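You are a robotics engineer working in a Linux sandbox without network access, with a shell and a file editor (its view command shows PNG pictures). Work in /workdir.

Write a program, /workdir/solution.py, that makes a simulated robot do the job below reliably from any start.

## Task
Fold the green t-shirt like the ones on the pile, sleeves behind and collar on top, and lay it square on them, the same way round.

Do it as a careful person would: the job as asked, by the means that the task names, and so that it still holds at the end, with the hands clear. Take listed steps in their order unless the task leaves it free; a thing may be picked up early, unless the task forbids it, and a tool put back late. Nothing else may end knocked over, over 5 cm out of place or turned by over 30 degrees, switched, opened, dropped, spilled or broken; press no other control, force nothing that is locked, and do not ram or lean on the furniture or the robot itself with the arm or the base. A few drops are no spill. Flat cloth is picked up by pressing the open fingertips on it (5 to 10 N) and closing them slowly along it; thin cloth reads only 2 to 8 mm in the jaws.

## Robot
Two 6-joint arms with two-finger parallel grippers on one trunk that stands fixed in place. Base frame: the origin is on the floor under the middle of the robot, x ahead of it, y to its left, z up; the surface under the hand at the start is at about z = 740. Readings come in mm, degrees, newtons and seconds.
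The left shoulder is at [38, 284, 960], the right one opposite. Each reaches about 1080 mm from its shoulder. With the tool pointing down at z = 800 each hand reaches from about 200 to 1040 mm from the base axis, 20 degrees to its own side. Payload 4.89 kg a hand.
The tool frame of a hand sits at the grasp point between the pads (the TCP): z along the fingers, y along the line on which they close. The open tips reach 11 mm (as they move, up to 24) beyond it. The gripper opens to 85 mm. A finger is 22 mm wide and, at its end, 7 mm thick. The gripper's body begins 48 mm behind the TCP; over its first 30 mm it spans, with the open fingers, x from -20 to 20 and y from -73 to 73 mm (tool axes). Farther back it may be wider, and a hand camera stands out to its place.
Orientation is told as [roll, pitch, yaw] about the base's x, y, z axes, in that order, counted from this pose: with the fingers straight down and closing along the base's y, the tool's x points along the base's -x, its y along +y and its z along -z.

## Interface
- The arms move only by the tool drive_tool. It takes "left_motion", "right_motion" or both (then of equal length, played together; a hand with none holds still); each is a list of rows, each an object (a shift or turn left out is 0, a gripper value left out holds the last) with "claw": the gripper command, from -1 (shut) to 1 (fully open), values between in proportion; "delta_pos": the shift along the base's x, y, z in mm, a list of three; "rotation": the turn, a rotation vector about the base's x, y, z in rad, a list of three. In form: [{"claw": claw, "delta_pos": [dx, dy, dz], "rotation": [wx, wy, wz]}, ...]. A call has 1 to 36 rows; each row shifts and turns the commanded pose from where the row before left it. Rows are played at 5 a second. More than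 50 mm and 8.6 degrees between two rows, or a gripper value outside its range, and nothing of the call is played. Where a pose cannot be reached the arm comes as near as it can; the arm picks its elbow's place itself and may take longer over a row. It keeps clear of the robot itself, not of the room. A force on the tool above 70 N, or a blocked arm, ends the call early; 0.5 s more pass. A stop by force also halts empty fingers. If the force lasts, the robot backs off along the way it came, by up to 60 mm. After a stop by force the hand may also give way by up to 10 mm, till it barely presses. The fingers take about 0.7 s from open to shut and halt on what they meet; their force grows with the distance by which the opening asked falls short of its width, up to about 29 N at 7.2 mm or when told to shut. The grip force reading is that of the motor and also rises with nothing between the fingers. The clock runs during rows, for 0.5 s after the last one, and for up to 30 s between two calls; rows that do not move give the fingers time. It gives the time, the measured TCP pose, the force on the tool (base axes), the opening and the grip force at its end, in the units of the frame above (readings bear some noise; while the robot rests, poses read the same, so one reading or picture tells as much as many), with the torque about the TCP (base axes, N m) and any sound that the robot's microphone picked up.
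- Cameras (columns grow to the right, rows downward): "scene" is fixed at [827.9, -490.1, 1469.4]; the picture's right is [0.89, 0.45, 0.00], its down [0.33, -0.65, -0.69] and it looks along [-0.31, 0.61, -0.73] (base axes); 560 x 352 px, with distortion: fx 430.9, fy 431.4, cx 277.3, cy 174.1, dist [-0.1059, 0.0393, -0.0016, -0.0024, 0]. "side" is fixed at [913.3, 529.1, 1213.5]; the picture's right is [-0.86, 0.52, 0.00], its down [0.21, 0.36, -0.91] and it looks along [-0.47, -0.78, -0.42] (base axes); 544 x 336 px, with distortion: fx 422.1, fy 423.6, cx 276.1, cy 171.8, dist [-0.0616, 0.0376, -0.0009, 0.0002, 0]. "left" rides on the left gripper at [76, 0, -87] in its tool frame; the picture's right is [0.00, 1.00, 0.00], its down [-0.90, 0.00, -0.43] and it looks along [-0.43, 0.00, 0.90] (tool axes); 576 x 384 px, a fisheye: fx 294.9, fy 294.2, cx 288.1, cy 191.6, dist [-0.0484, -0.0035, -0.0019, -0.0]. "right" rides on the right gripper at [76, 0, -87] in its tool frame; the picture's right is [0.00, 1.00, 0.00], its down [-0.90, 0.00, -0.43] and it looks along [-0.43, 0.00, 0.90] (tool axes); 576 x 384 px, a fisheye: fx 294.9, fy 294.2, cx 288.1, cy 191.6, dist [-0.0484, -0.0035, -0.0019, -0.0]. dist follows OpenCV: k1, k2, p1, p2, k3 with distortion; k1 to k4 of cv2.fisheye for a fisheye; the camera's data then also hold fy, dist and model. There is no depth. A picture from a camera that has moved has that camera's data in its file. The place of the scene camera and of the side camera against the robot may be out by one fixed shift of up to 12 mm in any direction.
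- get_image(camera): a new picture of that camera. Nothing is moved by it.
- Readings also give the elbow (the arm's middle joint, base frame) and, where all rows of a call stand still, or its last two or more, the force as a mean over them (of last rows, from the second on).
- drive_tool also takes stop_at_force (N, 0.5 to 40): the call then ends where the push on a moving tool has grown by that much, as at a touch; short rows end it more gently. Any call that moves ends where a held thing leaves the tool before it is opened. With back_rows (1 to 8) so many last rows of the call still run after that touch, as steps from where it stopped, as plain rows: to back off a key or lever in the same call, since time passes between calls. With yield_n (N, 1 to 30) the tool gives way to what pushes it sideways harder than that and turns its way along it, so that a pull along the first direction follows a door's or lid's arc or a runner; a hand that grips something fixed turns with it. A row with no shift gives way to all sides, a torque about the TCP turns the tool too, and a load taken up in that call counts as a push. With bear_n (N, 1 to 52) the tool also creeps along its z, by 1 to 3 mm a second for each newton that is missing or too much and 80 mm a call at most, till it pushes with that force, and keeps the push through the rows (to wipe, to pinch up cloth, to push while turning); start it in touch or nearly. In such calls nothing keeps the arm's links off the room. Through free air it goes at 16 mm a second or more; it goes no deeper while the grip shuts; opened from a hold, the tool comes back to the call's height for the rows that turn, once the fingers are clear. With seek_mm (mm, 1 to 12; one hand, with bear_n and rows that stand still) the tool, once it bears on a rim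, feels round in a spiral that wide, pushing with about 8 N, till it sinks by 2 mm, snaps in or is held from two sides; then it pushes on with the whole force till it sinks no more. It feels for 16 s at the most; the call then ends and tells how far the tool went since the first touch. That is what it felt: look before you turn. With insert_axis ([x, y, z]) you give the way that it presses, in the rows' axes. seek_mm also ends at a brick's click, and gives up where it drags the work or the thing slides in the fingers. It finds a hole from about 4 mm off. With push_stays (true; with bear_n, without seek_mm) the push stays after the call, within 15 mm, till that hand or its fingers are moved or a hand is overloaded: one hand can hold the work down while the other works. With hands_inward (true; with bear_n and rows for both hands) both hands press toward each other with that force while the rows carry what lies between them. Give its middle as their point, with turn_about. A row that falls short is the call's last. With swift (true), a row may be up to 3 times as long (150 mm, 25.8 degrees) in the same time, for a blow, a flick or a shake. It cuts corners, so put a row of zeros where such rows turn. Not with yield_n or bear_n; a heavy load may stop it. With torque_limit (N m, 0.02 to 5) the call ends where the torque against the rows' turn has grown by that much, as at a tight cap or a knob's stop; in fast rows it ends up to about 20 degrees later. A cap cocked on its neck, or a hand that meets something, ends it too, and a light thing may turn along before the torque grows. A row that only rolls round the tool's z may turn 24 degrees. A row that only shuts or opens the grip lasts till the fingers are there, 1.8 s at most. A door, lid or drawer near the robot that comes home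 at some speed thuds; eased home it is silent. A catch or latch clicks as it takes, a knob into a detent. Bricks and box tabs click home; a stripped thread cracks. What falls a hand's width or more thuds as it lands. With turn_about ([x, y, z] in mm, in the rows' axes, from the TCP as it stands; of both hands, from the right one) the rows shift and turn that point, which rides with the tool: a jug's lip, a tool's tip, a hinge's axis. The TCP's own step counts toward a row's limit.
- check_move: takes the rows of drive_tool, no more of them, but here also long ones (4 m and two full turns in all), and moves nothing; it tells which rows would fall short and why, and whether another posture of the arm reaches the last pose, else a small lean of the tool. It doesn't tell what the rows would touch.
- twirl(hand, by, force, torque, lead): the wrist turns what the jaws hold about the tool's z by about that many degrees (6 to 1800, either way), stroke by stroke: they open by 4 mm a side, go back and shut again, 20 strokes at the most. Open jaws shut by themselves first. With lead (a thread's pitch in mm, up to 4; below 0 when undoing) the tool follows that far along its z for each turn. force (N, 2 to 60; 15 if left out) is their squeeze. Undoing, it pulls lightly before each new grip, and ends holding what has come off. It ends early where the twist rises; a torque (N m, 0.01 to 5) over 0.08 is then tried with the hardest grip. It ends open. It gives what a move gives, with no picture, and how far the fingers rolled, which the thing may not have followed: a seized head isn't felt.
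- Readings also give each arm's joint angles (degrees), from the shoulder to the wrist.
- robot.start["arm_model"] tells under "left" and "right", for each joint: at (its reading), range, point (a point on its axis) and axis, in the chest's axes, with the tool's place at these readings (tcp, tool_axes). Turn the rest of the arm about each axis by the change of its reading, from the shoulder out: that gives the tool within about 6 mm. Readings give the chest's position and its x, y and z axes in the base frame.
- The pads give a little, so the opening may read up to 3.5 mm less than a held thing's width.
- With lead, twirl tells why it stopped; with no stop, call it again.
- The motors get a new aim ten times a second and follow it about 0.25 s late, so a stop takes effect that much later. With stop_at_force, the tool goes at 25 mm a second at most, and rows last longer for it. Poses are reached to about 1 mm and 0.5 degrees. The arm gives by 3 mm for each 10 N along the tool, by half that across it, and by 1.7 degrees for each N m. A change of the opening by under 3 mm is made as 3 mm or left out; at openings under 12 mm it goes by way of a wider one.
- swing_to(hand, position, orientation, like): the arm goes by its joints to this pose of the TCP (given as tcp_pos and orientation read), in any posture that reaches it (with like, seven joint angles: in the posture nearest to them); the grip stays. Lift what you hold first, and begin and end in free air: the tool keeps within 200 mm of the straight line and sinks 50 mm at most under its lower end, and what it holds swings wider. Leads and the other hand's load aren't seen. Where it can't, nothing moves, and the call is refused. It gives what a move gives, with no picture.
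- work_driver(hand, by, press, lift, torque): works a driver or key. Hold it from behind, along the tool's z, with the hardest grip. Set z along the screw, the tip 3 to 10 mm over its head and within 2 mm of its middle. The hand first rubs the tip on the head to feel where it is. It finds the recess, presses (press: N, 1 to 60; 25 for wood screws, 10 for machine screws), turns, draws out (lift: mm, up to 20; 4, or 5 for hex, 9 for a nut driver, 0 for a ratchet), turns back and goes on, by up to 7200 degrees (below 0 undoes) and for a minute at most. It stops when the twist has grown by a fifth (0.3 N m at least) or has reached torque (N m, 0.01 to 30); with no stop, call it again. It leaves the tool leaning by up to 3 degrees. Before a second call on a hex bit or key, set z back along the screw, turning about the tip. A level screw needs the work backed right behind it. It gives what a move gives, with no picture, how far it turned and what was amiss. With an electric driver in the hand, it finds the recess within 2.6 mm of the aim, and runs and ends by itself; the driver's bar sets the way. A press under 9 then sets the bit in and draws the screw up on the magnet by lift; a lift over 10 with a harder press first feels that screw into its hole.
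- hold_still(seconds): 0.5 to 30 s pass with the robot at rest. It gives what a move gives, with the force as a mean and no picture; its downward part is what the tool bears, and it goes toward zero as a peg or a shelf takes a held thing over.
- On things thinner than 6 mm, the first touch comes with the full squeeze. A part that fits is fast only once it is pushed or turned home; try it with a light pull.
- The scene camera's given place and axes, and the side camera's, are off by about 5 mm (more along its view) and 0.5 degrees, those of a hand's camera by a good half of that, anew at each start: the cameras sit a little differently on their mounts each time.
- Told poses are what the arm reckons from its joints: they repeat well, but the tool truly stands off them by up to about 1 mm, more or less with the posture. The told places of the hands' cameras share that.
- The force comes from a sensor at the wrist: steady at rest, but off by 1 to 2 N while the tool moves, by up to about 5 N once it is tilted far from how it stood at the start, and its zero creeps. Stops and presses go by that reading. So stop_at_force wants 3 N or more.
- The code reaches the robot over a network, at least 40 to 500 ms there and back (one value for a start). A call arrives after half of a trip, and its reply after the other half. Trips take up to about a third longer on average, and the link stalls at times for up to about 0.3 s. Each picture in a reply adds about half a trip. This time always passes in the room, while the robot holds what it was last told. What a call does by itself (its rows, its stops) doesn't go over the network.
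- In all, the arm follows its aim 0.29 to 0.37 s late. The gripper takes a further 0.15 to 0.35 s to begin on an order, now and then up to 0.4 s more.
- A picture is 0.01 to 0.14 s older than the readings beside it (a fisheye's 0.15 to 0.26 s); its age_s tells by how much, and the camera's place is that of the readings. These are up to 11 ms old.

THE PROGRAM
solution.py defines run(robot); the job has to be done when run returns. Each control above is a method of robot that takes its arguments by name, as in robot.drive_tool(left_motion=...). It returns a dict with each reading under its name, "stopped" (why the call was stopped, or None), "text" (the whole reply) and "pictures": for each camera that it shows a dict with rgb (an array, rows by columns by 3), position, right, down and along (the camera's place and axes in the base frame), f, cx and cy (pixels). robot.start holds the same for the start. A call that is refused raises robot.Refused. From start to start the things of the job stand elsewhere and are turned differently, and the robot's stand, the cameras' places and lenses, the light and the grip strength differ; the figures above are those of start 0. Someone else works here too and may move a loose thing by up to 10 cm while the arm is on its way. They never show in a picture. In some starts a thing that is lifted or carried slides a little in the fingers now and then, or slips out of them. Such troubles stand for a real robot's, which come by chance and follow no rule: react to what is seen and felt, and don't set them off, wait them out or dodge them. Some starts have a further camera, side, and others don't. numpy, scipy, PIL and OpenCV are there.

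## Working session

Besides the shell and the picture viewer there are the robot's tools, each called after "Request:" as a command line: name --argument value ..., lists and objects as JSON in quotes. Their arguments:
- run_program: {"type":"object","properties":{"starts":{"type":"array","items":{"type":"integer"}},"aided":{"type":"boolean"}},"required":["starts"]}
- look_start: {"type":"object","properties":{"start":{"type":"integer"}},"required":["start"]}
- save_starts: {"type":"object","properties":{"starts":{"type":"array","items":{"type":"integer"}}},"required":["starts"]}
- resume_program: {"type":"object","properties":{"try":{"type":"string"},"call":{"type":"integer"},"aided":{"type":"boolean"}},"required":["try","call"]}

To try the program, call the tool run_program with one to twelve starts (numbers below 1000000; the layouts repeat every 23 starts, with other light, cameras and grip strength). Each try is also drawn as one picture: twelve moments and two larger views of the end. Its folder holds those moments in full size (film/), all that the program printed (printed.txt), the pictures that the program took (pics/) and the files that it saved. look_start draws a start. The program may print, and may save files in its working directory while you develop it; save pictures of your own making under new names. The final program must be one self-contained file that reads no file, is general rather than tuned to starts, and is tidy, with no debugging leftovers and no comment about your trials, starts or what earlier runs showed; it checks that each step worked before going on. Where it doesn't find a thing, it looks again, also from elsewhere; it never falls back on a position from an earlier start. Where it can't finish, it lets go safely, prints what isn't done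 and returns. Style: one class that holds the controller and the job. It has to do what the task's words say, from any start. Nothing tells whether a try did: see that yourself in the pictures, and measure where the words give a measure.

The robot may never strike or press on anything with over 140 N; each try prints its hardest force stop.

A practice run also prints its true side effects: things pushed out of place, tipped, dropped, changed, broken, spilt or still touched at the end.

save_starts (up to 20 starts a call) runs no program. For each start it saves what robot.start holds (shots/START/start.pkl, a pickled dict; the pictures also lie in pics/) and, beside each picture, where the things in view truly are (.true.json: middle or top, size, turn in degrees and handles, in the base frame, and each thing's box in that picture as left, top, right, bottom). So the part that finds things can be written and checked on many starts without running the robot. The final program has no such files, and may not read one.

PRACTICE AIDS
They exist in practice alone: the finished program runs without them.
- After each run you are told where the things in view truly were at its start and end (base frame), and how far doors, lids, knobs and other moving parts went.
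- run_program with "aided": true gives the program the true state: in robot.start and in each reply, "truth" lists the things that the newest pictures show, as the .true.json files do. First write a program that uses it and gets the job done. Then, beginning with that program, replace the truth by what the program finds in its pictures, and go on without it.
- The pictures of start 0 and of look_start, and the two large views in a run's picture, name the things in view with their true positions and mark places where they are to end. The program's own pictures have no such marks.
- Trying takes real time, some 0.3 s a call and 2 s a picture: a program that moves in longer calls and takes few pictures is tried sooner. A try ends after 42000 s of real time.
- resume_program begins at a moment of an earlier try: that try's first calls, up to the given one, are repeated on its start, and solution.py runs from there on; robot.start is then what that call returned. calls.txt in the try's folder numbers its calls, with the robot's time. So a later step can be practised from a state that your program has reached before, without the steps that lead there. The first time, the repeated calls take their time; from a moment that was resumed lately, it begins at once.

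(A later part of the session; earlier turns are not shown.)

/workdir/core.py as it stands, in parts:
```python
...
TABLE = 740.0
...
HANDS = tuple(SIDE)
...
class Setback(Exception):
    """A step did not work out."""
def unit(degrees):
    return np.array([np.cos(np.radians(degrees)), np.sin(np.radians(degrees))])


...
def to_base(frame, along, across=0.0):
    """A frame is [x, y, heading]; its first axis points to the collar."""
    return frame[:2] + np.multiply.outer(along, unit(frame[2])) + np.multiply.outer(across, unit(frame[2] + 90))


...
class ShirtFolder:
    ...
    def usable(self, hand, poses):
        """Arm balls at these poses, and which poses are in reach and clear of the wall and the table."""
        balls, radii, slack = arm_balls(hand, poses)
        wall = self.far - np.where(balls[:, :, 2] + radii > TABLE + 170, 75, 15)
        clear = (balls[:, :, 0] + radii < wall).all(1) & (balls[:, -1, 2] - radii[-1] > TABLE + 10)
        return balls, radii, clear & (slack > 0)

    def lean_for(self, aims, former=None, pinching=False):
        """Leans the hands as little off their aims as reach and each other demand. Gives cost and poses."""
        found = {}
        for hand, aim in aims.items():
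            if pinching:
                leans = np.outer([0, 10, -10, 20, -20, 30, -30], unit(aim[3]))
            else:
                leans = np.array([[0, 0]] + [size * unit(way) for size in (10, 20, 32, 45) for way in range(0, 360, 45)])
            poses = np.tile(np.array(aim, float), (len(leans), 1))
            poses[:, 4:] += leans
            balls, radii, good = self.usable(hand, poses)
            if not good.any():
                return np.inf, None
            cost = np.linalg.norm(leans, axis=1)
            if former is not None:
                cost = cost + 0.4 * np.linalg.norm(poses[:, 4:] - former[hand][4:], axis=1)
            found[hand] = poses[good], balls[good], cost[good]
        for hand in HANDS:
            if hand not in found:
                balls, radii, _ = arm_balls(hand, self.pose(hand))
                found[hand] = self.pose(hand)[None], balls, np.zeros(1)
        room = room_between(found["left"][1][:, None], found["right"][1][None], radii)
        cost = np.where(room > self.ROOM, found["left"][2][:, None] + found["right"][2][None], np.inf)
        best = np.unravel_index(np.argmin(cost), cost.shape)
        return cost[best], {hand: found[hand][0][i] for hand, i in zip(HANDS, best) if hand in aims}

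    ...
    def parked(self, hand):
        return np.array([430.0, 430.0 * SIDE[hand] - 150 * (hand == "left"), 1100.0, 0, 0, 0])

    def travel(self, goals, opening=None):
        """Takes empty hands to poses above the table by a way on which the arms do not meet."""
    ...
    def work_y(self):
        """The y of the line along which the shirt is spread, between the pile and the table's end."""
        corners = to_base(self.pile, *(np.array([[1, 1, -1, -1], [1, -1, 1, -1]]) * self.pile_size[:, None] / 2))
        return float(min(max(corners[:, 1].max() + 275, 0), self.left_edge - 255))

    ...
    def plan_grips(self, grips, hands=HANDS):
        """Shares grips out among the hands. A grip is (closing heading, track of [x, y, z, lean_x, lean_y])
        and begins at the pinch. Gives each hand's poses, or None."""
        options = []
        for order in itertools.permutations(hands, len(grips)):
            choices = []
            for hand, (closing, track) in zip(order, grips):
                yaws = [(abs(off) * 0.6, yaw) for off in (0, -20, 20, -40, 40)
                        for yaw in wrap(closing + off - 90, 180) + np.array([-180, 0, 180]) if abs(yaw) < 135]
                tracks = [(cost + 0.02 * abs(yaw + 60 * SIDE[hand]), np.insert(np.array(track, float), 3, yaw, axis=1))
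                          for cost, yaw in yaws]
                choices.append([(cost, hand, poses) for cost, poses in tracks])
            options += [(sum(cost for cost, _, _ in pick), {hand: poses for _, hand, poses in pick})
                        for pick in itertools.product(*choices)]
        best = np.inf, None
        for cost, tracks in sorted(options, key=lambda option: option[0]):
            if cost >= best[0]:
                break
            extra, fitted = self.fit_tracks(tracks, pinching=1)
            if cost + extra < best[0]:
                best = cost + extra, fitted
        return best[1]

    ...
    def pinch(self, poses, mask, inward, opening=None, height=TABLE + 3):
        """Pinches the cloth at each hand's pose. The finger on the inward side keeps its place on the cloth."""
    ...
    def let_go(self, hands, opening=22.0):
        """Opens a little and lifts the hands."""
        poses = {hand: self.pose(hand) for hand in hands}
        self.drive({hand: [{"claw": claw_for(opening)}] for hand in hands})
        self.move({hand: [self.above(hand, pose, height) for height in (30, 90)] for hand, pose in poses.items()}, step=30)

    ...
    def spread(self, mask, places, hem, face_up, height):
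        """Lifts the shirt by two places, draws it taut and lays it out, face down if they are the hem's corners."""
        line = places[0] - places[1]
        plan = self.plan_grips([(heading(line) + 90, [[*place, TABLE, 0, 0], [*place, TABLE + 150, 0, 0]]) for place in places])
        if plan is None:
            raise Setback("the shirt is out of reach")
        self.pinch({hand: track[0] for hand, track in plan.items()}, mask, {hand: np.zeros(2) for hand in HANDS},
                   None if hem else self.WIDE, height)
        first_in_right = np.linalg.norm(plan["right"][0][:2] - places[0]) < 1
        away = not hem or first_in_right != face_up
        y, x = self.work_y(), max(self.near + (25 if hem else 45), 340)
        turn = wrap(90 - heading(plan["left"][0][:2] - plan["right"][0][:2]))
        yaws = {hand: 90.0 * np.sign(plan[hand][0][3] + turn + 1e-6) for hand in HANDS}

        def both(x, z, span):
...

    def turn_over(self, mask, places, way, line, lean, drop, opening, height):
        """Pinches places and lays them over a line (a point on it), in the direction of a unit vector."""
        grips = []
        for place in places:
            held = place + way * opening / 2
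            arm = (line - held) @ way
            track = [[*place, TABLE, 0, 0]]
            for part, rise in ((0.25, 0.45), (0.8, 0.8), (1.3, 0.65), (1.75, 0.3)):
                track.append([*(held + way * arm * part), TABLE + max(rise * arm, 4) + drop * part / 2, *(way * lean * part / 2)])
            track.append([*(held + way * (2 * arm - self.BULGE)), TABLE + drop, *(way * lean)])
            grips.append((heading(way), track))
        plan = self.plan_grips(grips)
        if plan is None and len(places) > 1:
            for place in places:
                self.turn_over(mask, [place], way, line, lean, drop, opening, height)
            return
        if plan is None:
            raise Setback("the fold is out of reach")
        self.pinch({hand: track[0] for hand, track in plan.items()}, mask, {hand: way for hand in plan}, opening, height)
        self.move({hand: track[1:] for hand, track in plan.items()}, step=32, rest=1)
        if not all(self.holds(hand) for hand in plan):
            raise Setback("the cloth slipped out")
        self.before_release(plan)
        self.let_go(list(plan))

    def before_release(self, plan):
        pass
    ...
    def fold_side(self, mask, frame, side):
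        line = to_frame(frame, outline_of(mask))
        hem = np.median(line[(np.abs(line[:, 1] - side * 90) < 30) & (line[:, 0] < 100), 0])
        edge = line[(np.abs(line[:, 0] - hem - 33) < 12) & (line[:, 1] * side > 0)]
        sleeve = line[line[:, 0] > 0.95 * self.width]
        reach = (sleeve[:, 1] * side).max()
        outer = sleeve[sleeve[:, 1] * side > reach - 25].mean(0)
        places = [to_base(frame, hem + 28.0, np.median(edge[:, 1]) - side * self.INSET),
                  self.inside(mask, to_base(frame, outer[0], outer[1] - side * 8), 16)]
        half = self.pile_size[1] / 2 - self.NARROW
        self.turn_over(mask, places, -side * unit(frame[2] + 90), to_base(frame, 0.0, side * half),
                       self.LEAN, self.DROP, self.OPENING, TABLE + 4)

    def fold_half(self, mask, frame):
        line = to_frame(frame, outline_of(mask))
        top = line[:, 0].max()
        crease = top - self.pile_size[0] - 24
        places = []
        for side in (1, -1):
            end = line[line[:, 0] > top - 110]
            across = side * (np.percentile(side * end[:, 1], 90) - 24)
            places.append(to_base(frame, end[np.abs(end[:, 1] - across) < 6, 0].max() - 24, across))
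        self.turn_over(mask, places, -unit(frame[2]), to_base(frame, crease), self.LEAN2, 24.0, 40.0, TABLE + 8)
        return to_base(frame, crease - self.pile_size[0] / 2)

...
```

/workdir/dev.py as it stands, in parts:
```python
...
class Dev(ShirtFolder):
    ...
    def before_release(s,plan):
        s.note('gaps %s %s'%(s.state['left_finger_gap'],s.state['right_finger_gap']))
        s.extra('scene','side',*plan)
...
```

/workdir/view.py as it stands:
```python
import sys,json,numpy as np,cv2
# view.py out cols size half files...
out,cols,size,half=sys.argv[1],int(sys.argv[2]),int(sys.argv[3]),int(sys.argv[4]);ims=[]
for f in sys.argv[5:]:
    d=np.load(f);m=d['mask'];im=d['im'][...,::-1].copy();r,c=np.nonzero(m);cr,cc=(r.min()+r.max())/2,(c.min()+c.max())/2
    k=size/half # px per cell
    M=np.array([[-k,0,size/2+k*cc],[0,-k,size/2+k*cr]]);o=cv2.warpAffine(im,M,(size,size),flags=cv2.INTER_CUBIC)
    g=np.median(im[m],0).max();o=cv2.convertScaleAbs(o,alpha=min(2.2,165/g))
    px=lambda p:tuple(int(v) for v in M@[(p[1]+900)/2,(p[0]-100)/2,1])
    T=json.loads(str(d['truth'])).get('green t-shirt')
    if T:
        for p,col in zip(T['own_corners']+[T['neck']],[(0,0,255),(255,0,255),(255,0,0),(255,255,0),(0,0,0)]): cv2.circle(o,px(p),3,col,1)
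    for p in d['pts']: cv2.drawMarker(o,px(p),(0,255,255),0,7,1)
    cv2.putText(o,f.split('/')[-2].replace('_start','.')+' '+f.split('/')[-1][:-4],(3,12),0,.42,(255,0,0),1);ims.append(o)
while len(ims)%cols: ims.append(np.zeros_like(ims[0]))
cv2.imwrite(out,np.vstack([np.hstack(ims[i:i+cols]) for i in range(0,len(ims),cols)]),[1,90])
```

```bash
cd /workdir; for k in 3 20 12f; do rm -f tmp/mock/log.txt; python3 mock.py $k >/dev/null; cut -c1-130 tmp/mock/log.txt | grep -vE "span|drift|true pile|'pile'|^ |gaps|view|shared" | head -16; done
```

```text
===== 3
[4s w1] table from x 496 to 1198, up to y 684
[9s w2] pile at [ 805. -118.    7.], [220. 177.] mm, top 778
[12s w4] fit [1055.  434.  212.] mis [283. 227.   6.] print 0 hem False
[22s w5] pinched 3 mm at [696. 342. 747. -58.   0.   0.], 3 mm at [824. 140. 747. 102.   6. -29.]
[43s w6] fit [556. 198.  20.] mis [1. 1. 2.] print 0 hem True
[53s w7] pinched 3 mm at [522. 334. 747. -70.   0.   0.], 3 mm at [616.  74. 747. 110.   0.   0.]
[59s w7] SETBACK the way is out of reach | None
[66s w8] fit [556. 198.  20.] mis [1. 1. 2.] print 0 hem True
[76s w9] pinched 3 mm at [522. 334. 747. -70.   0.   0.], 3 mm at [616.  72. 747. 110.   0.   0.]
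[100s w9] SETBACK the way is out of reach | None
[107s w10] fit [555. 201.  20.] mis [ 2. 65. 12.] print 0 hem False
[107s w10] SETBACK the shirt is out of reach | None
[112s w12] fit [555. 202.  20.] mis [ 2. 65. 12.] print 0 hem False
===== 20
[4s w1] table from x 304 to 1004, up to y 788
[9s w2] pile at [590.  20.  15.], [219. 177.] mm, top 778
[12s w4] fit [878. 593. 213.] mis [282. 227.   7.] print 0 hem False
[22s w4] pinched 3 mm at [522. 496. 747. -57.   0.   0.], 3 mm at [650. 304. 747. 123.  11. -17.]
[43s w6] fit [364. 349.  20.] mis [1. 1. 1.] print 0 hem True
[53s w6] pinched 3 mm at [336. 480. 747. -70.   3.  -9.], 3 mm at [426. 230. 747. 110.   0.   0.]
[60s w6] SETBACK the way is out of reach | None
[67s w8] fit [364. 349.  20.] mis [1. 1. 1.] print 0 hem True
[77s w8] pinched 3 mm at [336. 480. 747. -70.   3.  -9.], 3 mm at [426. 230. 747. 110.   0.   0.]
[117s w10] fit [363. 352.  20.] mis [ 2. 64. 12.] print 0 hem False
[126s w11] pinched 3 mm at [740. 272. 747.  90.  -0. -20.], 3 mm at [742. 524. 747. -90.   0.   0.]
[160s w12] fit [345. 411.  19.] mis [ 56. 125.  59.] print 0 hem False
===== 12f
[4s w1] table from x 500 to 1202, up to y 436
[10s w2] pile at [ 822. -339.  -26.], [220. 178.] mm, top 778
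[13s w4] fit [1117.  170.  213.] mis [283. 228.   6.] print 0 hem False
[23s w4] pinched 3 mm at [766.  72. 747. -59.   0.   0.], 3 mm at [ 886. -122.  747.  121.    0.    0.]
[45s w5] fit [560.   5.  20.] mis [1. 1. 2.] print 2496 hem True
[55s w6] pinched 3 mm at [532. 138. 747. -70.   0.   0.], 3 mm at [ 622. -114.  747.  110.    0.    0.]
[74s w7] fit [965.  64. 180.] mis [2. 1. 2.] print 0 hem True
[83s w8] pinched 3 mm at [933. -57. 747.  -0. -30.   0.], 3 mm at [ 638. -121.  747.   -0.    0.    0.]
[95s w8] fit [964.  64. 180.] mis [ 3.  0. 14.]
[104s w9] pinched 3 mm at [936. 188. 747.   0. -10.  -0.], 3 mm at [638. 249. 747.   0. -20.   0.]
[115s w10] fit [960.  66. 180.] mis [ 3.  2. 19.]
[115s w13] Traceback (most recent call last):
sol.Setback: the fold is out of reach
```

```bash
cd /workdir; python3 - <<'E'
s=open('core.py').read()
old=s[s.index("            if pinching:\n                leans"):s.index("            balls, radii, good = self.usable(hand, poses)")]
new='''            if pinching:
                leans = np.outer([0, 10, -10, 20, -20, 30, -30, 40, -40], unit(aim[3]))
            else:
                leans = np.array([aim[4:], [0, 0]] + [size * unit(way) for size in (12, 22, 33, 45, 62) for way in range(0, 360, 45)])
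            poses = np.c_[np.tile(aim[:4], (len(leans), 1)), leans]
'''
s=s.replace(old,new)
s=s.replace("cost = np.linalg.norm(leans, axis=1)\n","cost = np.linalg.norm(leans - aim[4:], axis=1)\n")
s=s.replace("(balls[:, -1, 2] - radii[-1] > TABLE + 10)","(balls[:, [-1, -3, -4], 2] - radii[[-1, -3, -4]] > TABLE + [10, 4, 4]).all(1)")
s=s.replace("corners[:, 1].max() + 275","corners[:, 1].max() + 262")
s=s.replace('''    def turn_over(self, mask, places, way, line, lean, drop, opening, height):
        """Pinches places and lays them over a line (a point on it), in the direction of a unit vector."""''','''    def turn_over(self, mask, places, way, line, lean, drop, opening, height):
        """Pinches places and lays them over a line (a point on it), in the direction of a unit vector.
        Tells whether they could be reached."""''')
old=s[s.index("        if plan is None and len(places) > 1:"):s.index("        self.pinch({hand: track[0] for hand, track in plan.items()}, mask, {hand: way")]
s=s.replace(old,'''        if plan is None:
            return False
''')
s=s.replace('''        self.before_release(plan)
        self.let_go(list(plan))
''','''        self.before_release(plan)
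        self.let_go(list(plan))
        return True
''')
s=s.replace('''        self.turn_over(mask, places, -side * unit(frame[2] + 90), to_base(frame, 0.0, side * half),
                       self.LEAN, self.DROP, self.OPENING, TABLE + 4)
''','''        fold = -side * unit(frame[2] + 90), to_base(frame, 0.0, side * half), self.LEAN, self.DROP, self.OPENING, TABLE + 4
        if not (self.turn_over(mask, places, *fold) or all(self.turn_over(mask, [place], *fold) for place in places[::-1])):
            raise Setback("the fold is out of reach")
''')
s=s.replace('''        self.turn_over(mask, places, -unit(frame[2]), to_base(frame, crease), self.LEAN2, 24.0, 40.0, TABLE + 8)
''','''        fold = -unit(frame[2]), to_base(frame, crease), self.LEAN2, 24.0, 40.0, TABLE + 8
        if not (self.turn_over(mask, places, *fold) or self.turn_over(mask, [np.mean(places, axis=0)], *fold)):
            raise Setback("the fold is out of reach")
''')
s=s.replace('''        best = np.inf, None
        for cost, tracks in sorted(options''','''        if len(grips) == 1:
            self.travel({hand: self.parked(hand) + [0, 200 * (hand == "left"), 0, 0, 0, 0] for hand in HANDS})
        best = np.inf, None
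        for cost, tracks in sorted(options''')
open('core.py','w').write(s)
E
cat core.py dev.py var.py > solution.py;for k in 3 20 12f; do rm -f tmp/mock/log.txt; python3 mock.py $k |grep -v ====; cut -c1-130 tmp/mock/log.txt | grep -E "pinched|SETB|Setb" | head -16; done
```

```text
EXC unsupported operand type(s) for +: 'float' and 'list'
RESULT 3 stage 0 t 5 calls 2 room 333 slack 97 cpu 1
EXC unsupported operand type(s) for +: 'float' and 'list'
RESULT 20 stage 0 t 5 calls 2 room 290 slack 100 cpu 1
EXC unsupported operand type(s) for +: 'float' and 'list'
RESULT 12f stage 0 t 5 calls 2 room 358 slack 115 cpu 1
```

```bash
cd /workdir; sed -i 's/> TABLE + \[10, 4, 4\])/> TABLE + np.array([10, 4, 4]))/' core.py
cat core.py dev.py var.py > solution.py;for k in 3 20 12f; do rm -f tmp/mock/log.txt; python3 mock.py $k |grep -v ====; cut -c1-130 tmp/mock/log.txt | grep -E "pinched|SETB|Setb" | head -16; done
```

```text
RESULT 3 stage 6 t 175 calls 60 room 22 slack 0 cpu 17
[22s w4] pinched 3 mm at [696. 342. 747. -58.   0.   0.], 3 mm at [824. 138. 747. 102.   6. -29.]
[53s w6] pinched 3 mm at [522. 320. 747. -70.   0.   0.], 3 mm at [616.  60. 747. 110.   0.   0.]
[82s w8] pinched 3 mm at [538. 372. 747.   0. -20.  -0.], 3 mm at [834. 433. 747.   0.   0.   0.]
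[102s w10] pinched 3 mm at [538. 120. 747.  -0.   0.   0.], 3 mm at [836.  55. 747.  -0.   0.   0.]
[121s w14] pinched 3 mm at [882. 312. 747. -90.   0.   0.], 3 mm at [877. 180. 747.  70. -14. -38.]
[150s w16] pinched 3 mm at [670. 245. 747.  90.  -0. -10.]
RESULT 20 stage 6 t 175 calls 60 room 24 slack 0 cpu 18
[22s w4] pinched 3 mm at [522. 496. 747. -58.   0.   0.], 3 mm at [648. 304. 747. 122.  11. -17.]
[53s w6] pinched 3 mm at [336. 466. 747. -70.   3.  -9.], 3 mm at [426. 216. 747. 110.   0.   0.]
[82s w9] pinched 3 mm at [365. 527. 747.  40. -23. -19.], 3 mm at [654. 583. 747.   0.   0.   0.]
[105s w10] pinched 3 mm at [358. 268. 747.   0.   0.   0.], 3 mm at [656. 205. 747.   0.   0.   0.]
[124s w15] pinched 3 mm at [698. 458. 747.  90.   0.   0.], 3 mm at [698. 326. 747.  90.  -0. -30.]
[153s w17] pinched 3 mm at [488. 395. 747.  90.  -0. -10.]
RESULT 12f stage 6 t 179 calls 61 room 19 slack 0 cpu 22
[23s w4] pinched 3 mm at [766.  72. 747. -59.   0.   0.], 3 mm at [ 886. -122.  747.  121.    0.    0.]
[55s w7] pinched 3 mm at [532. 124. 747. -70.   0.   0.], 3 mm at [ 622. -128.  747.  110.    0.    0.]
[86s w9] pinched 3 mm at [936. -72. 747.  -0. -10.   0.], 3 mm at [ 640. -133.  747.    0.    0.    0.]
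[107s w11] pinched 3 mm at [936. 176. 747.   0. -10.   0.], 3 mm at [640. 235. 747.   0. -10.   0.]
[127s w19] pinched 3 mm at [598. -14. 747. -90.   0. -40.], 3 mm at [598. 118. 747.  90.   0.  20.]
[158s w22] pinched 3 mm at [802.  52. 747. -90.   0.   0.]
```

Request:
run_program --starts '[23,25,26,27,30,32,34,35,37,40,43,44]' --aided true

```text
start 23: the program ran to its end; ended at 170 s after 106 calls; force stops 0; side effects: none; picture: runs/006_start23/film.png
truly, at the start (base frame, mm): green t-shirt middle [764.0, -18.0, 766.0], its own corners (two of the hem, then the upper outer ends) [[783.0, -16.0, 741.0], [728.0, 22.0, 741.0], [693.0, 45.0, 745.0], [855.0, -56.0, 741.0]], the middle of its top edge [715.0, 86.0, 741.0], 24% lying open; folded red t-shirt middle [620.0, -420.0, 771.0], turned -83.0 degrees; folded blue t-shirt middle [632.0, -411.0, 750.0], turned -86.0 degrees
truly, at the end (base frame, mm): green t-shirt middle [547.0, 8.0, 754.0], its own corners (two of the hem, then the upper outer ends) [[451.0, -48.0, 754.0], [451.0, 55.0, 750.0], [574.0, 83.0, 755.0], [535.0, -50.0, 749.0]], the middle of its top edge [437.0, 25.0, 742.0], 30% lying open; folded blue t-shirt middle [632.0, -411.0, 750.0], turned -86.0 degrees; folded red t-shirt middle [620.0, -420.0, 771.0], turned -83.0 degrees
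truly, parts that move: white cake box lid flap turns from 90 (shut) to 0 (open) degrees: 0 at the start, 0 to 0 on the way, 0 at the end; white cake box left lid wing turns from 90 (shut) to 0 (open) degrees: 0 at the start, 0 to 0 on the way, 0 at the end; white cake box lid turns from 90 (shut) to 0 (open) degrees: 0 at the start, 0 to 0 on the way, 0 at the end
EXC the cloth is not where it was seen

start 25: the program ran to its end; ended at 165 s after 107 calls; force stops 0; side effects: none; picture: runs/006_start25/film.png
truly, at the start (base frame, mm): green t-shirt middle [771.0, -96.0, 766.0], its own corners (two of the hem, then the upper outer ends) [[790.0, -100.0, 741.0], [748.0, -48.0, 741.0], [721.0, -15.0, 745.0], [847.0, -159.0, 741.0]], the middle of its top edge [755.0, 18.0, 741.0], 24% lying open; folded red t-shirt middle [764.0, -506.0, 771.0], turned -105.0 degrees; folded blue t-shirt middle [773.0, -506.0, 750.0], turned -107.0 degrees
truly, at the end (base frame, mm): green t-shirt middle [520.0, 1.0, 753.0], its own corners (two of the hem, then the upper outer ends) [[431.0, -42.0, 745.0], [426.0, 39.0, 736.0], [521.0, 53.0, 749.0], [514.0, -53.0, 759.0]], the middle of its top edge [417.0, -2.0, 727.0], 25% lying open
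truly, parts that move: white cake box lid flap turns from 90 (shut) to 0 (open) degrees: 0 at the start, 0 to 0 on the way, 0 at the end
EXC the cloth is not where it was seen

start 26: the program ran to its end; ended at 109 s after 61 calls; force stops 0; side effects: none; picture: runs/006_start26/film.png
truly, at the start (base frame, mm): green t-shirt middle [757.0, 242.0, 766.0], its own corners (two of the hem, then the upper outer ends) [[775.0, 236.0, 741.0], [740.0, 293.0, 741.0], [718.0, 329.0, 745.0], [825.0, 170.0, 741.0]], the middle of its top edge [755.0, 357.0, 741.0], 24% lying open; folded red t-shirt middle [804.0, -118.0, 771.0], turned -83.0 degrees; folded blue t-shirt middle [816.0, -109.0, 750.0], turned -86.0 degrees
truly, at the end (base frame, mm): green t-shirt middle [783.0, 232.0, 746.0], its own corners (two of the hem, then the upper outer ends) [[963.0, 85.0, 753.0], [951.0, 388.0, 762.0], [676.0, 455.0, 754.0], [707.0, 42.0, 741.0]], the middle of its top edge [592.0, 238.0, 742.0], 85% lying open
truly, parts that move: white cake box lid flap turns from 90 (shut) to 0 (open) degrees: 0 at the start, 0 to 0 on the way, 0 at the end; white cake box right lid wing turns from 90 (shut) to 0 (open) degrees: 0 at the start, 0 to 0 on the way, 0 at the end; white cake box lid turns from 90 (shut) to 0 (open) degrees: 0 at the start, 0 to 0 on the way, 0 at the end

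start 27: the program ran to its end; ended at 163 s after 104 calls; force stops 0; side effects: none; picture: runs/006_start27/film.png
truly, at the start (base frame, mm): green t-shirt middle [498.0, 143.0, 766.0], its own corners (two of the hem, then the upper outer ends) [[516.0, 140.0, 741.0], [473.0, 191.0, 741.0], [446.0, 223.0, 745.0], [575.0, 82.0, 741.0]], the middle of its top edge [478.0, 257.0, 741.0], 24% lying open; folded red t-shirt middle [490.0, -348.0, 771.0], turned -96.0 degrees; folded blue t-shirt middle [500.0, -351.0, 750.0], turned -99.0 degrees
truly, at the end (base frame, mm): green t-shirt middle [401.0, 0.0, 754.0], its own corners (two of the hem, then the upper outer ends) [[324.0, -28.0, 753.0], [338.0, 49.0, 753.0], [390.0, 57.0, 752.0], [386.0, -12.0, 747.0]], the middle of its top edge [282.0, 14.0, 742.0], 29% lying open; folded blue t-shirt middle [500.0, -351.0, 750.0], turned -99.0 degrees; folded red t-shirt middle [490.0, -348.0, 771.0], turned -96.0 degrees
truly, parts that move: white cake box lid flap turns from 90 (shut) to 0 (open) degrees: 0 at the start, 0 to 0 on the way, 0 at the end; white cake box lid turns from 90 (shut) to 0 (open) degrees: 0 at the start, 0 to 0 on the way, 0 at the end; white cake box right lid wing turns from 90 (shut) to 0 (open) degrees: 0 at the start, 0 to 0 on the way, 0 at the end; white cake box left lid wing turns from 90 (shut) to 0 (open) degrees: 0 at the start, 0 to 0 on the way, 0 at the end
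EXC the cloth is not where it was seen

start 30: the program ran to its end; ended at 157 s after 107 calls; force stops 0; side effects: none; picture: runs/006_start30/film.png
truly, at the start (base frame, mm): green t-shirt middle [780.0, -71.0, 766.0], its own corners (two of the hem, then the upper outer ends) [[794.0, -84.0, 741.0], [785.0, -18.0, 741.0], [779.0, 24.0, 745.0], [812.0, -165.0, 741.0]], the middle of its top edge [825.0, 35.0, 741.0], 24% lying open; folded red t-shirt middle [722.0, -378.0, 771.0], turned -101.0 degrees; folded blue t-shirt middle [732.0, -380.0, 750.0], turned -103.0 degrees
truly, at the end (base frame, mm): green t-shirt middle [573.0, -7.0, 756.0], its own corners (two of the hem, then the upper outer ends) [[488.0, -78.0, 742.0], [486.0, 32.0, 734.0], [573.0, 63.0, 750.0], [572.0, -54.0, 762.0]], the middle of its top edge [462.0, -11.0, 742.0], 26% lying open; folded red t-shirt middle [722.0, -378.0, 771.0], turned -101.0 degrees; folded blue t-shirt middle [732.0, -380.0, 750.0], turned -103.0 degrees
truly, parts that move: white cake box lid flap turns from 90 (shut) to 0 (open) degrees: 0 at the start, 0 to 0 on the way, 0 at the end
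EXC the cloth is not where it was seen

start 32: the program ran to its end; ended at 131 s after 74 calls; force stops 0; side effects: none; picture: runs/006_start32/film.png
truly, at the start (base frame, mm): green t-shirt middle [761.0, 64.0, 766.0], its own corners (two of the hem, then the upper outer ends) [[780.0, 65.0, 741.0], [725.0, 103.0, 741.0], [691.0, 127.0, 745.0], [852.0, 24.0, 741.0]], the middle of its top edge [713.0, 168.0, 741.0], 24% lying open; folded red t-shirt middle [775.0, -289.0, 771.0], turned -60.0 degrees; folded blue t-shirt middle [781.0, -284.0, 750.0], turned -62.0 degrees
truly, at the end (base frame, mm): green t-shirt middle [597.0, 137.0, 736.0], its own corners (two of the hem, then the upper outer ends) [[441.0, -14.0, 651.0], [443.0, 298.0, 659.0], [686.0, 277.0, 741.0], [693.0, -34.0, 741.0]], the middle of its top edge [786.0, 139.0, 742.0], 77% lying open
truly, parts that move: white cake box lid flap turns from 90 (shut) to 0 (open) degrees: 0 at the start, 0 to 0 on the way, 0 at the end

start 34: the program ran to its end; ended at 179 s after 90 calls; force stops 0; side effects: none; picture: runs/006_start34/film.png
truly, at the start (base frame, mm): green t-shirt middle [512.0, 104.0, 766.0], its own corners (two of the hem, then the upper outer ends) [[531.0, 105.0, 741.0], [478.0, 145.0, 741.0], [444.0, 170.0, 745.0], [601.0, 61.0, 741.0]], the middle of its top edge [468.0, 210.0, 741.0], 24% lying open; folded red t-shirt middle [374.0, -337.0, 771.0], turned -103.0 degrees; folded blue t-shirt middle [383.0, -338.0, 750.0], turned -105.0 degrees
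truly, at the end (base frame, mm): green t-shirt middle [543.0, 44.0, 745.0], its own corners (two of the hem, then the upper outer ends) [[331.0, -117.0, 742.0], [339.0, 191.0, 742.0], [626.0, 231.0, 741.0], [632.0, -137.0, 742.0]], the middle of its top edge [736.0, 55.0, 742.0], 89% lying open
truly, parts that move: white cake box lid flap turns from 90 (shut) to 0 (open) degrees: 0 at the start, 0 to 0 on the way, 0 at the end; white cake box left lid wing turns from 90 (shut) to 0 (open) degrees: 0 at the start, 0 to 0 on the way, 0 at the end; white cake box lid turns from 90 (shut) to 0 (open) degrees: 0 at the start, 0 to 0 on the way, 0 at the end

start 35: the program ran to its end; ended at 182 s after 125 calls; force stops 0; side effects: none; picture: runs/006_start35/film.png
truly, at the start (base frame, mm): green t-shirt middle [823.0, -26.0, 766.0], its own corners (two of the hem, then the upper outer ends) [[839.0, -37.0, 741.0], [820.0, 27.0, 741.0], [807.0, 67.0, 745.0], [869.0, -114.0, 741.0]], the middle of its top edge [851.0, 85.0, 741.0], 24% lying open
truly, at the end (base frame, mm): green t-shirt middle [824.0, -341.0, 802.0], its own corners (two of the hem, then the upper outer ends) [[938.0, -322.0, 810.0], [899.0, -407.0, 797.0], [803.0, -376.0, 799.0], [844.0, -297.0, 792.0]], the middle of its top edge [907.0, -394.0, 817.0], 23% lying open; folded red t-shirt middle [822.0, -339.0, 771.0], turned -116.0 degrees; folded blue t-shirt middle [831.0, -335.0, 750.0], turned -119.0 degrees; white cake box lid flap middle [707.0, -659.0, 741.0], turned to 0.0 degrees (shut 90.0, open 0.0)
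truly, parts that move: white cake box lid flap turns from 90 (shut) to 0 (open) degrees: 0 at the start, 0 to 0 on the way, 0 at the end

start 37: the program ran to its end; ended at 191 s after 125 calls; force stops 0; side effects: none; picture: runs/006_start37/film.png
truly, at the start (base frame, mm): green t-shirt middle [499.0, -75.0, 766.0], its own corners (two of the hem, then the upper outer ends) [[514.0, -87.0, 741.0], [497.0, -22.0, 741.0], [485.0, 19.0, 745.0], [543.0, -164.0, 741.0]], the middle of its top edge [529.0, 35.0, 741.0], 24% lying open; folded red t-shirt middle [473.0, -546.0, 771.0], turned -67.0 degrees; folded blue t-shirt middle [481.0, -539.0, 750.0], turned -69.0 degrees
truly, at the end (base frame, mm): green t-shirt middle [396.0, 1.0, 755.0], its own corners (two of the hem, then the upper outer ends) [[324.0, -52.0, 757.0], [330.0, 30.0, 755.0], [374.0, 46.0, 749.0], [415.0, -58.0, 757.0]], the middle of its top edge [285.0, -15.0, 742.0], 26% lying open
truly, parts that move: white cake box lid flap turns from 90 (shut) to 0 (open) degrees: 0 at the start, 0 to 0 on the way, 0 at the end; white cake box lid turns from 90 (shut) to 0 (open) degrees: 0 at the start, 0 to 0 on the way, 0 at the end; white cake box left lid wing turns from 90 (shut) to 0 (open) degrees: 0 at the start, 0 to 0 on the way, 0 at the end; white cake box right lid wing turns from 90 (shut) to 0 (open) degrees: 0 at the start, 0 to 0 on the way, 0 at the end
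EXC the cloth is not where it was seen

start 40: the program ran to its end; ended at 177 s after 91 calls; force stops 0; side effects: none; picture: runs/006_start40/film.png
truly, at the start (base frame, mm): green t-shirt middle [615.0, -71.0, 766.0], its own corners (two of the hem, then the upper outer ends) [[632.0, -77.0, 741.0], [597.0, -20.0, 741.0], [575.0, 15.0, 745.0], [682.0, -143.0, 741.0]], the middle of its top edge [612.0, 44.0, 741.0], 24% lying open; folded red t-shirt middle [494.0, -376.0, 771.0], turned -65.0 degrees; folded blue t-shirt middle [501.0, -370.0, 750.0], turned -68.0 degrees
truly, at the end (base frame, mm): green t-shirt middle [535.0, 12.0, 745.0], its own corners (two of the hem, then the upper outer ends) [[320.0, -147.0, 742.0], [320.0, 164.0, 750.0], [621.0, 190.0, 741.0], [617.0, -151.0, 741.0]], the middle of its top edge [733.0, 13.0, 742.0], 89% lying open
truly, parts that move: white cake box lid flap turns from 90 (shut) to 0 (open) degrees: 0 at the start, 0 to 0 on the way, 0 at the end

start 43: the program ran to its end; ended at 165 s after 87 calls; force stops 0; side effects: none; picture: runs/006_start43/film.png
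truly, at the start (base frame, mm): green t-shirt middle [583.0, 400.0, 766.0], its own corners (two of the hem, then the upper outer ends) [[599.0, 388.0, 741.0], [582.0, 453.0, 741.0], [571.0, 494.0, 745.0], [626.0, 310.0, 741.0]], the middle of its top edge [615.0, 510.0, 741.0], 24% lying open; folded red t-shirt middle [590.0, 20.0, 771.0], turned -75.0 degrees; folded blue t-shirt middle [599.0, 33.0, 750.0], turned -78.0 degrees
truly, at the end (base frame, mm): green t-shirt middle [540.0, 392.0, 745.0], its own corners (two of the hem, then the upper outer ends) [[320.0, 236.0, 746.0], [328.0, 546.0, 748.0], [633.0, 549.0, 741.0], [633.0, 224.0, 741.0]], the middle of its top edge [733.0, 395.0, 742.0], 90% lying open
truly, parts that move: white cake box lid flap turns from 90 (shut) to 0 (open) degrees: 0 at the start, 0 to 0 on the way, 0 at the end

start 44: the program ran to its end; ended at 179 s after 90 calls; force stops 0; side effects: none; picture: runs/006_start44/film.png
truly, at the start (base frame, mm): green t-shirt middle [517.0, -80.0, 766.0], its own corners (two of the hem, then the upper outer ends) [[534.0, -88.0, 741.0], [502.0, -29.0, 741.0], [482.0, 8.0, 745.0], [580.0, -156.0, 741.0]], the middle of its top edge [521.0, 35.0, 741.0], 24% lying open; folded red t-shirt middle [547.0, -320.0, 771.0], turned -84.0 degrees; folded blue t-shirt middle [558.0, -312.0, 750.0], turned -87.0 degrees
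truly, at the end (base frame, mm): green t-shirt middle [624.0, 59.0, 747.0], its own corners (two of the hem, then the upper outer ends) [[477.0, -157.0, 742.0], [398.0, 136.0, 749.0], [594.0, 247.0, 741.0], [766.0, -102.0, 751.0]], the middle of its top edge [788.0, 140.0, 743.0], 80% lying open
truly, parts that move: white cake box lid flap turns from 90 (shut) to 0 (open) degrees: 0 at the start, 0 to 0 on the way, 0 at the end
```

```bash
cd /workdir; cp solution.py tmp/sol_006.py; python3 view.py tmp/a.jpg 6 255 600 runs/006_start*/v02*.npz runs/006_start*/v03*.npz; for d in runs/006_start*; do echo $d; grep -E "fit|SETB|packet|final" $d/log.txt | grep -v view | cut -c1-100 | sed 's/ w[0-9]*//;s/\. / /g;s/  */ /g' | tail -n +2| tr '\n' '|'; echo; done
```

```text
runs/006_start23
[66s] fit [588 -52 18.] mis [ 6 7 68.] print 0 hem True|[98s] fit [460 5 359.] mis [ 5 13 15.] print 0 hem True|[117s] fit [457 5 358.] mis [ 5 10 16.]|[135s] fit [453 9 357.] mis [ 5 15 14.]|[163s] packet [534 1 537.] [217 216.]|
runs/006_start25
[53s] fit [580 -55 19.] mis [ 5 9 75.] print 0 hem True|[95s] fit [436 1 2.] mis [ 4 6 15.] print 0 hem True|[113s] fit [436 -3 1.] mis [ 7 3 22.]|[131s] fit [434 -4 2.] mis [ 5 4 19.]|[158s] packet [507 -0 182.] [217 184.]|
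runs/006_start26
[56s] fit [1056 220 172.] mis [77 16 10.] print 0 hem False|[93s] fit [1017 233 181.] mis [25 9 6.] print 4452 hem True|[93s] SETBACK the shirt is out of reach | None|[101s] fit [1017 232 181.] mis [26 10 6.] print 4424 hem True|[101s] SETBACK the shirt is out of reach | None|[108s] fit [1017 231 181.] mis [26 9 6.] print 4444 hem True|
runs/006_start27
[59s] fit [444 -53 20.] mis [ 7 14 71.] print 0 hem True|[93s] fit [326 2 -0.] mis [ 5 11 12.] print 0 hem True|[112s] fit [324 3 -2.] mis [10 5 16.]|[129s] fit [311 4 -2.] mis [14 6 6.]|[156s] packet [388 -0 178.] [231 198.]|
runs/006_start30
[52s] fit [635 -61 20.] mis [ 6 26 77.] print 0 hem True|[88s] fit [502 -4 361.] mis [ 2 11 15.] print 0 hem True|[106s] fit [496 -15 362.] mis [ 5 3 17.]|[123s] fit [494 -12 362.] mis [ 6 5 17.]|[150s] packet [561 -7 542.] [220 189.]|
runs/006_start32
[50s] fit [570 44 21.] mis [ 5 20 73.] print 0 hem True|[87s] fit [442 100 -0.] mis [ 3 7 24.] print 0 hem True|[103s] SETBACK a move ended early (stopped in row 3 (right hand): the held thing left the tool|[109s] fit [434 117 -0.] mis [ 3 7 46.] print 0 hem True|[125s] SETBACK a move ended early (stopped in row 3 (right hand): the held thing left the tool|[131s] fit [356 128 4.] mis [72 12 12.] print 0 hem False|
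runs/006_start34
[55s] fit [440 -7 18.] mis [ 7 46 70.] print 0 hem True|[98s] fit [294 31 6.] mis [44 21 7.] print 0 hem False|[138s] fit [420 -26 19.] mis [ 5 6 50.] print 0 hem True|[178s] fit [327 46 -2.] mis [ 3 10 26.] print 0 hem True|
runs/006_start35
[50s] fit [643 -17 21.] mis [ 7 11 71.] print 0 hem True|[87s] fit [489 46 0.] mis [23 14 10.] print 0 hem True|[105s] fit [478 32 2.] mis [31 4 7.]|[124s] fit [502 33 3.] mis [ 8 7 27.]|[151s] packet [576 36 183.] [215 197.]|[182s] final [[-91.0, -93.0], [118.0, 86.0]]|
runs/006_start37
[50s] fit [444 -72 24.] mis [ 5 5 70.] print 0 hem True|[88s] fit [331 -2 361.] mis [ 2 11 22.] print 0 hem True|[121s] fit [304 1 2.] mis [19 12 8.] print 0 hem True|[139s] fit [321 -2 1.] mis [ 5 7 25.]|[157s] fit [317 1 2.] mis [ 7 2 24.]|[184s] packet [380 4 182.] [221 181.]|
runs/006_start40
[54s] fit [442 -43 20.] mis [ 6 11 80.] print 0 hem True|[95s] fit [319 5 1.] mis [ 3 4 19.] print 0 hem True|[133s] fit [315 16 -3.] mis [ 3 4 20.] print 0 hem True|[176s] fit [316 12 359.] mis [ 3 5 23.] print 0 hem True|
runs/006_start43
[52s] fit [794 412 180.] mis [ 5 17 73.] print 0 hem True|[90s] fit [444 313 24.] mis [ 5 16 74.] print 0 hem True|[128s] fit [322 411 361.] mis [ 2 14 22.] print 0 hem True|[165s] fit [320 399 359.] mis [ 4 12 21.] print 0 hem True|
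runs/006_start44
[57s] fit [448 9 16.] mis [ 5 46 80.] print 0 hem True|[98s] fit [304 35 5.] mis [34 25 7.] print 0 hem True|[137s] fit [289 29 7.] mis [35 21 8.] print 0 hem False|[178s] fit [419 -12 17.] mis [ 4 19 52.] print 0 hem True|
```

View /workdir/tmp/a.jpg

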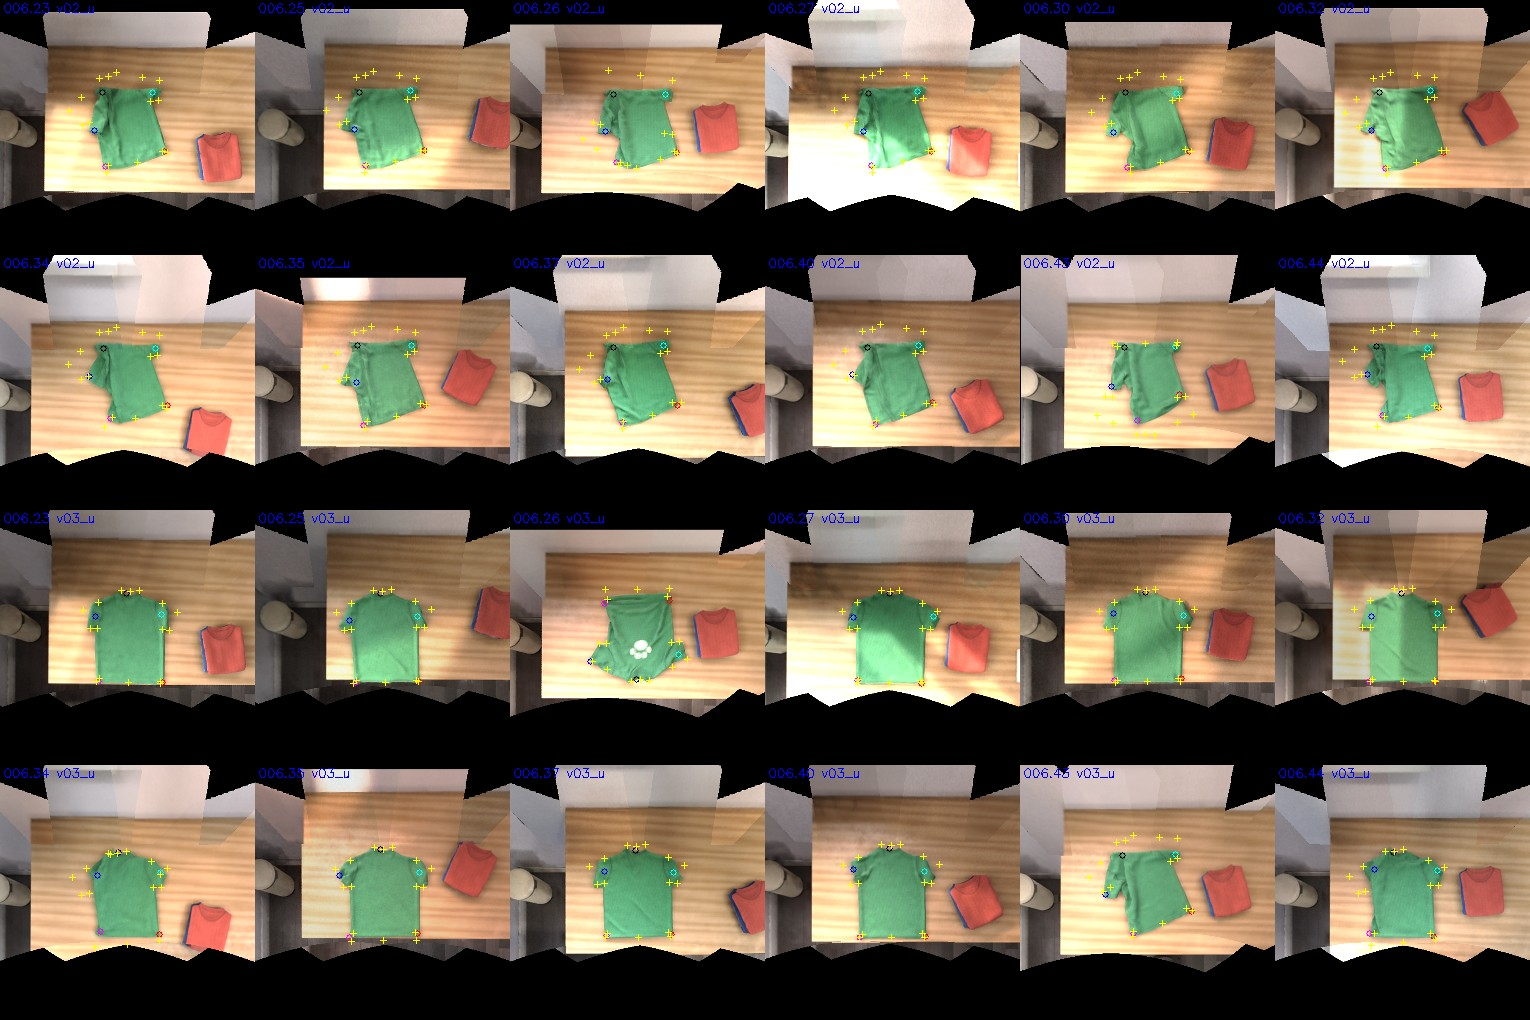

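```bash
cd /workdir
python3 view.py tmp/a.jpg 4 380 290 runs/006_start{23,25,27,30,34,35,37,44}/v03*.npz runs/006_start{40,43}/v05*.npz runs/006_start{34,26}/v02*.npz
```

```text
(no output)
```

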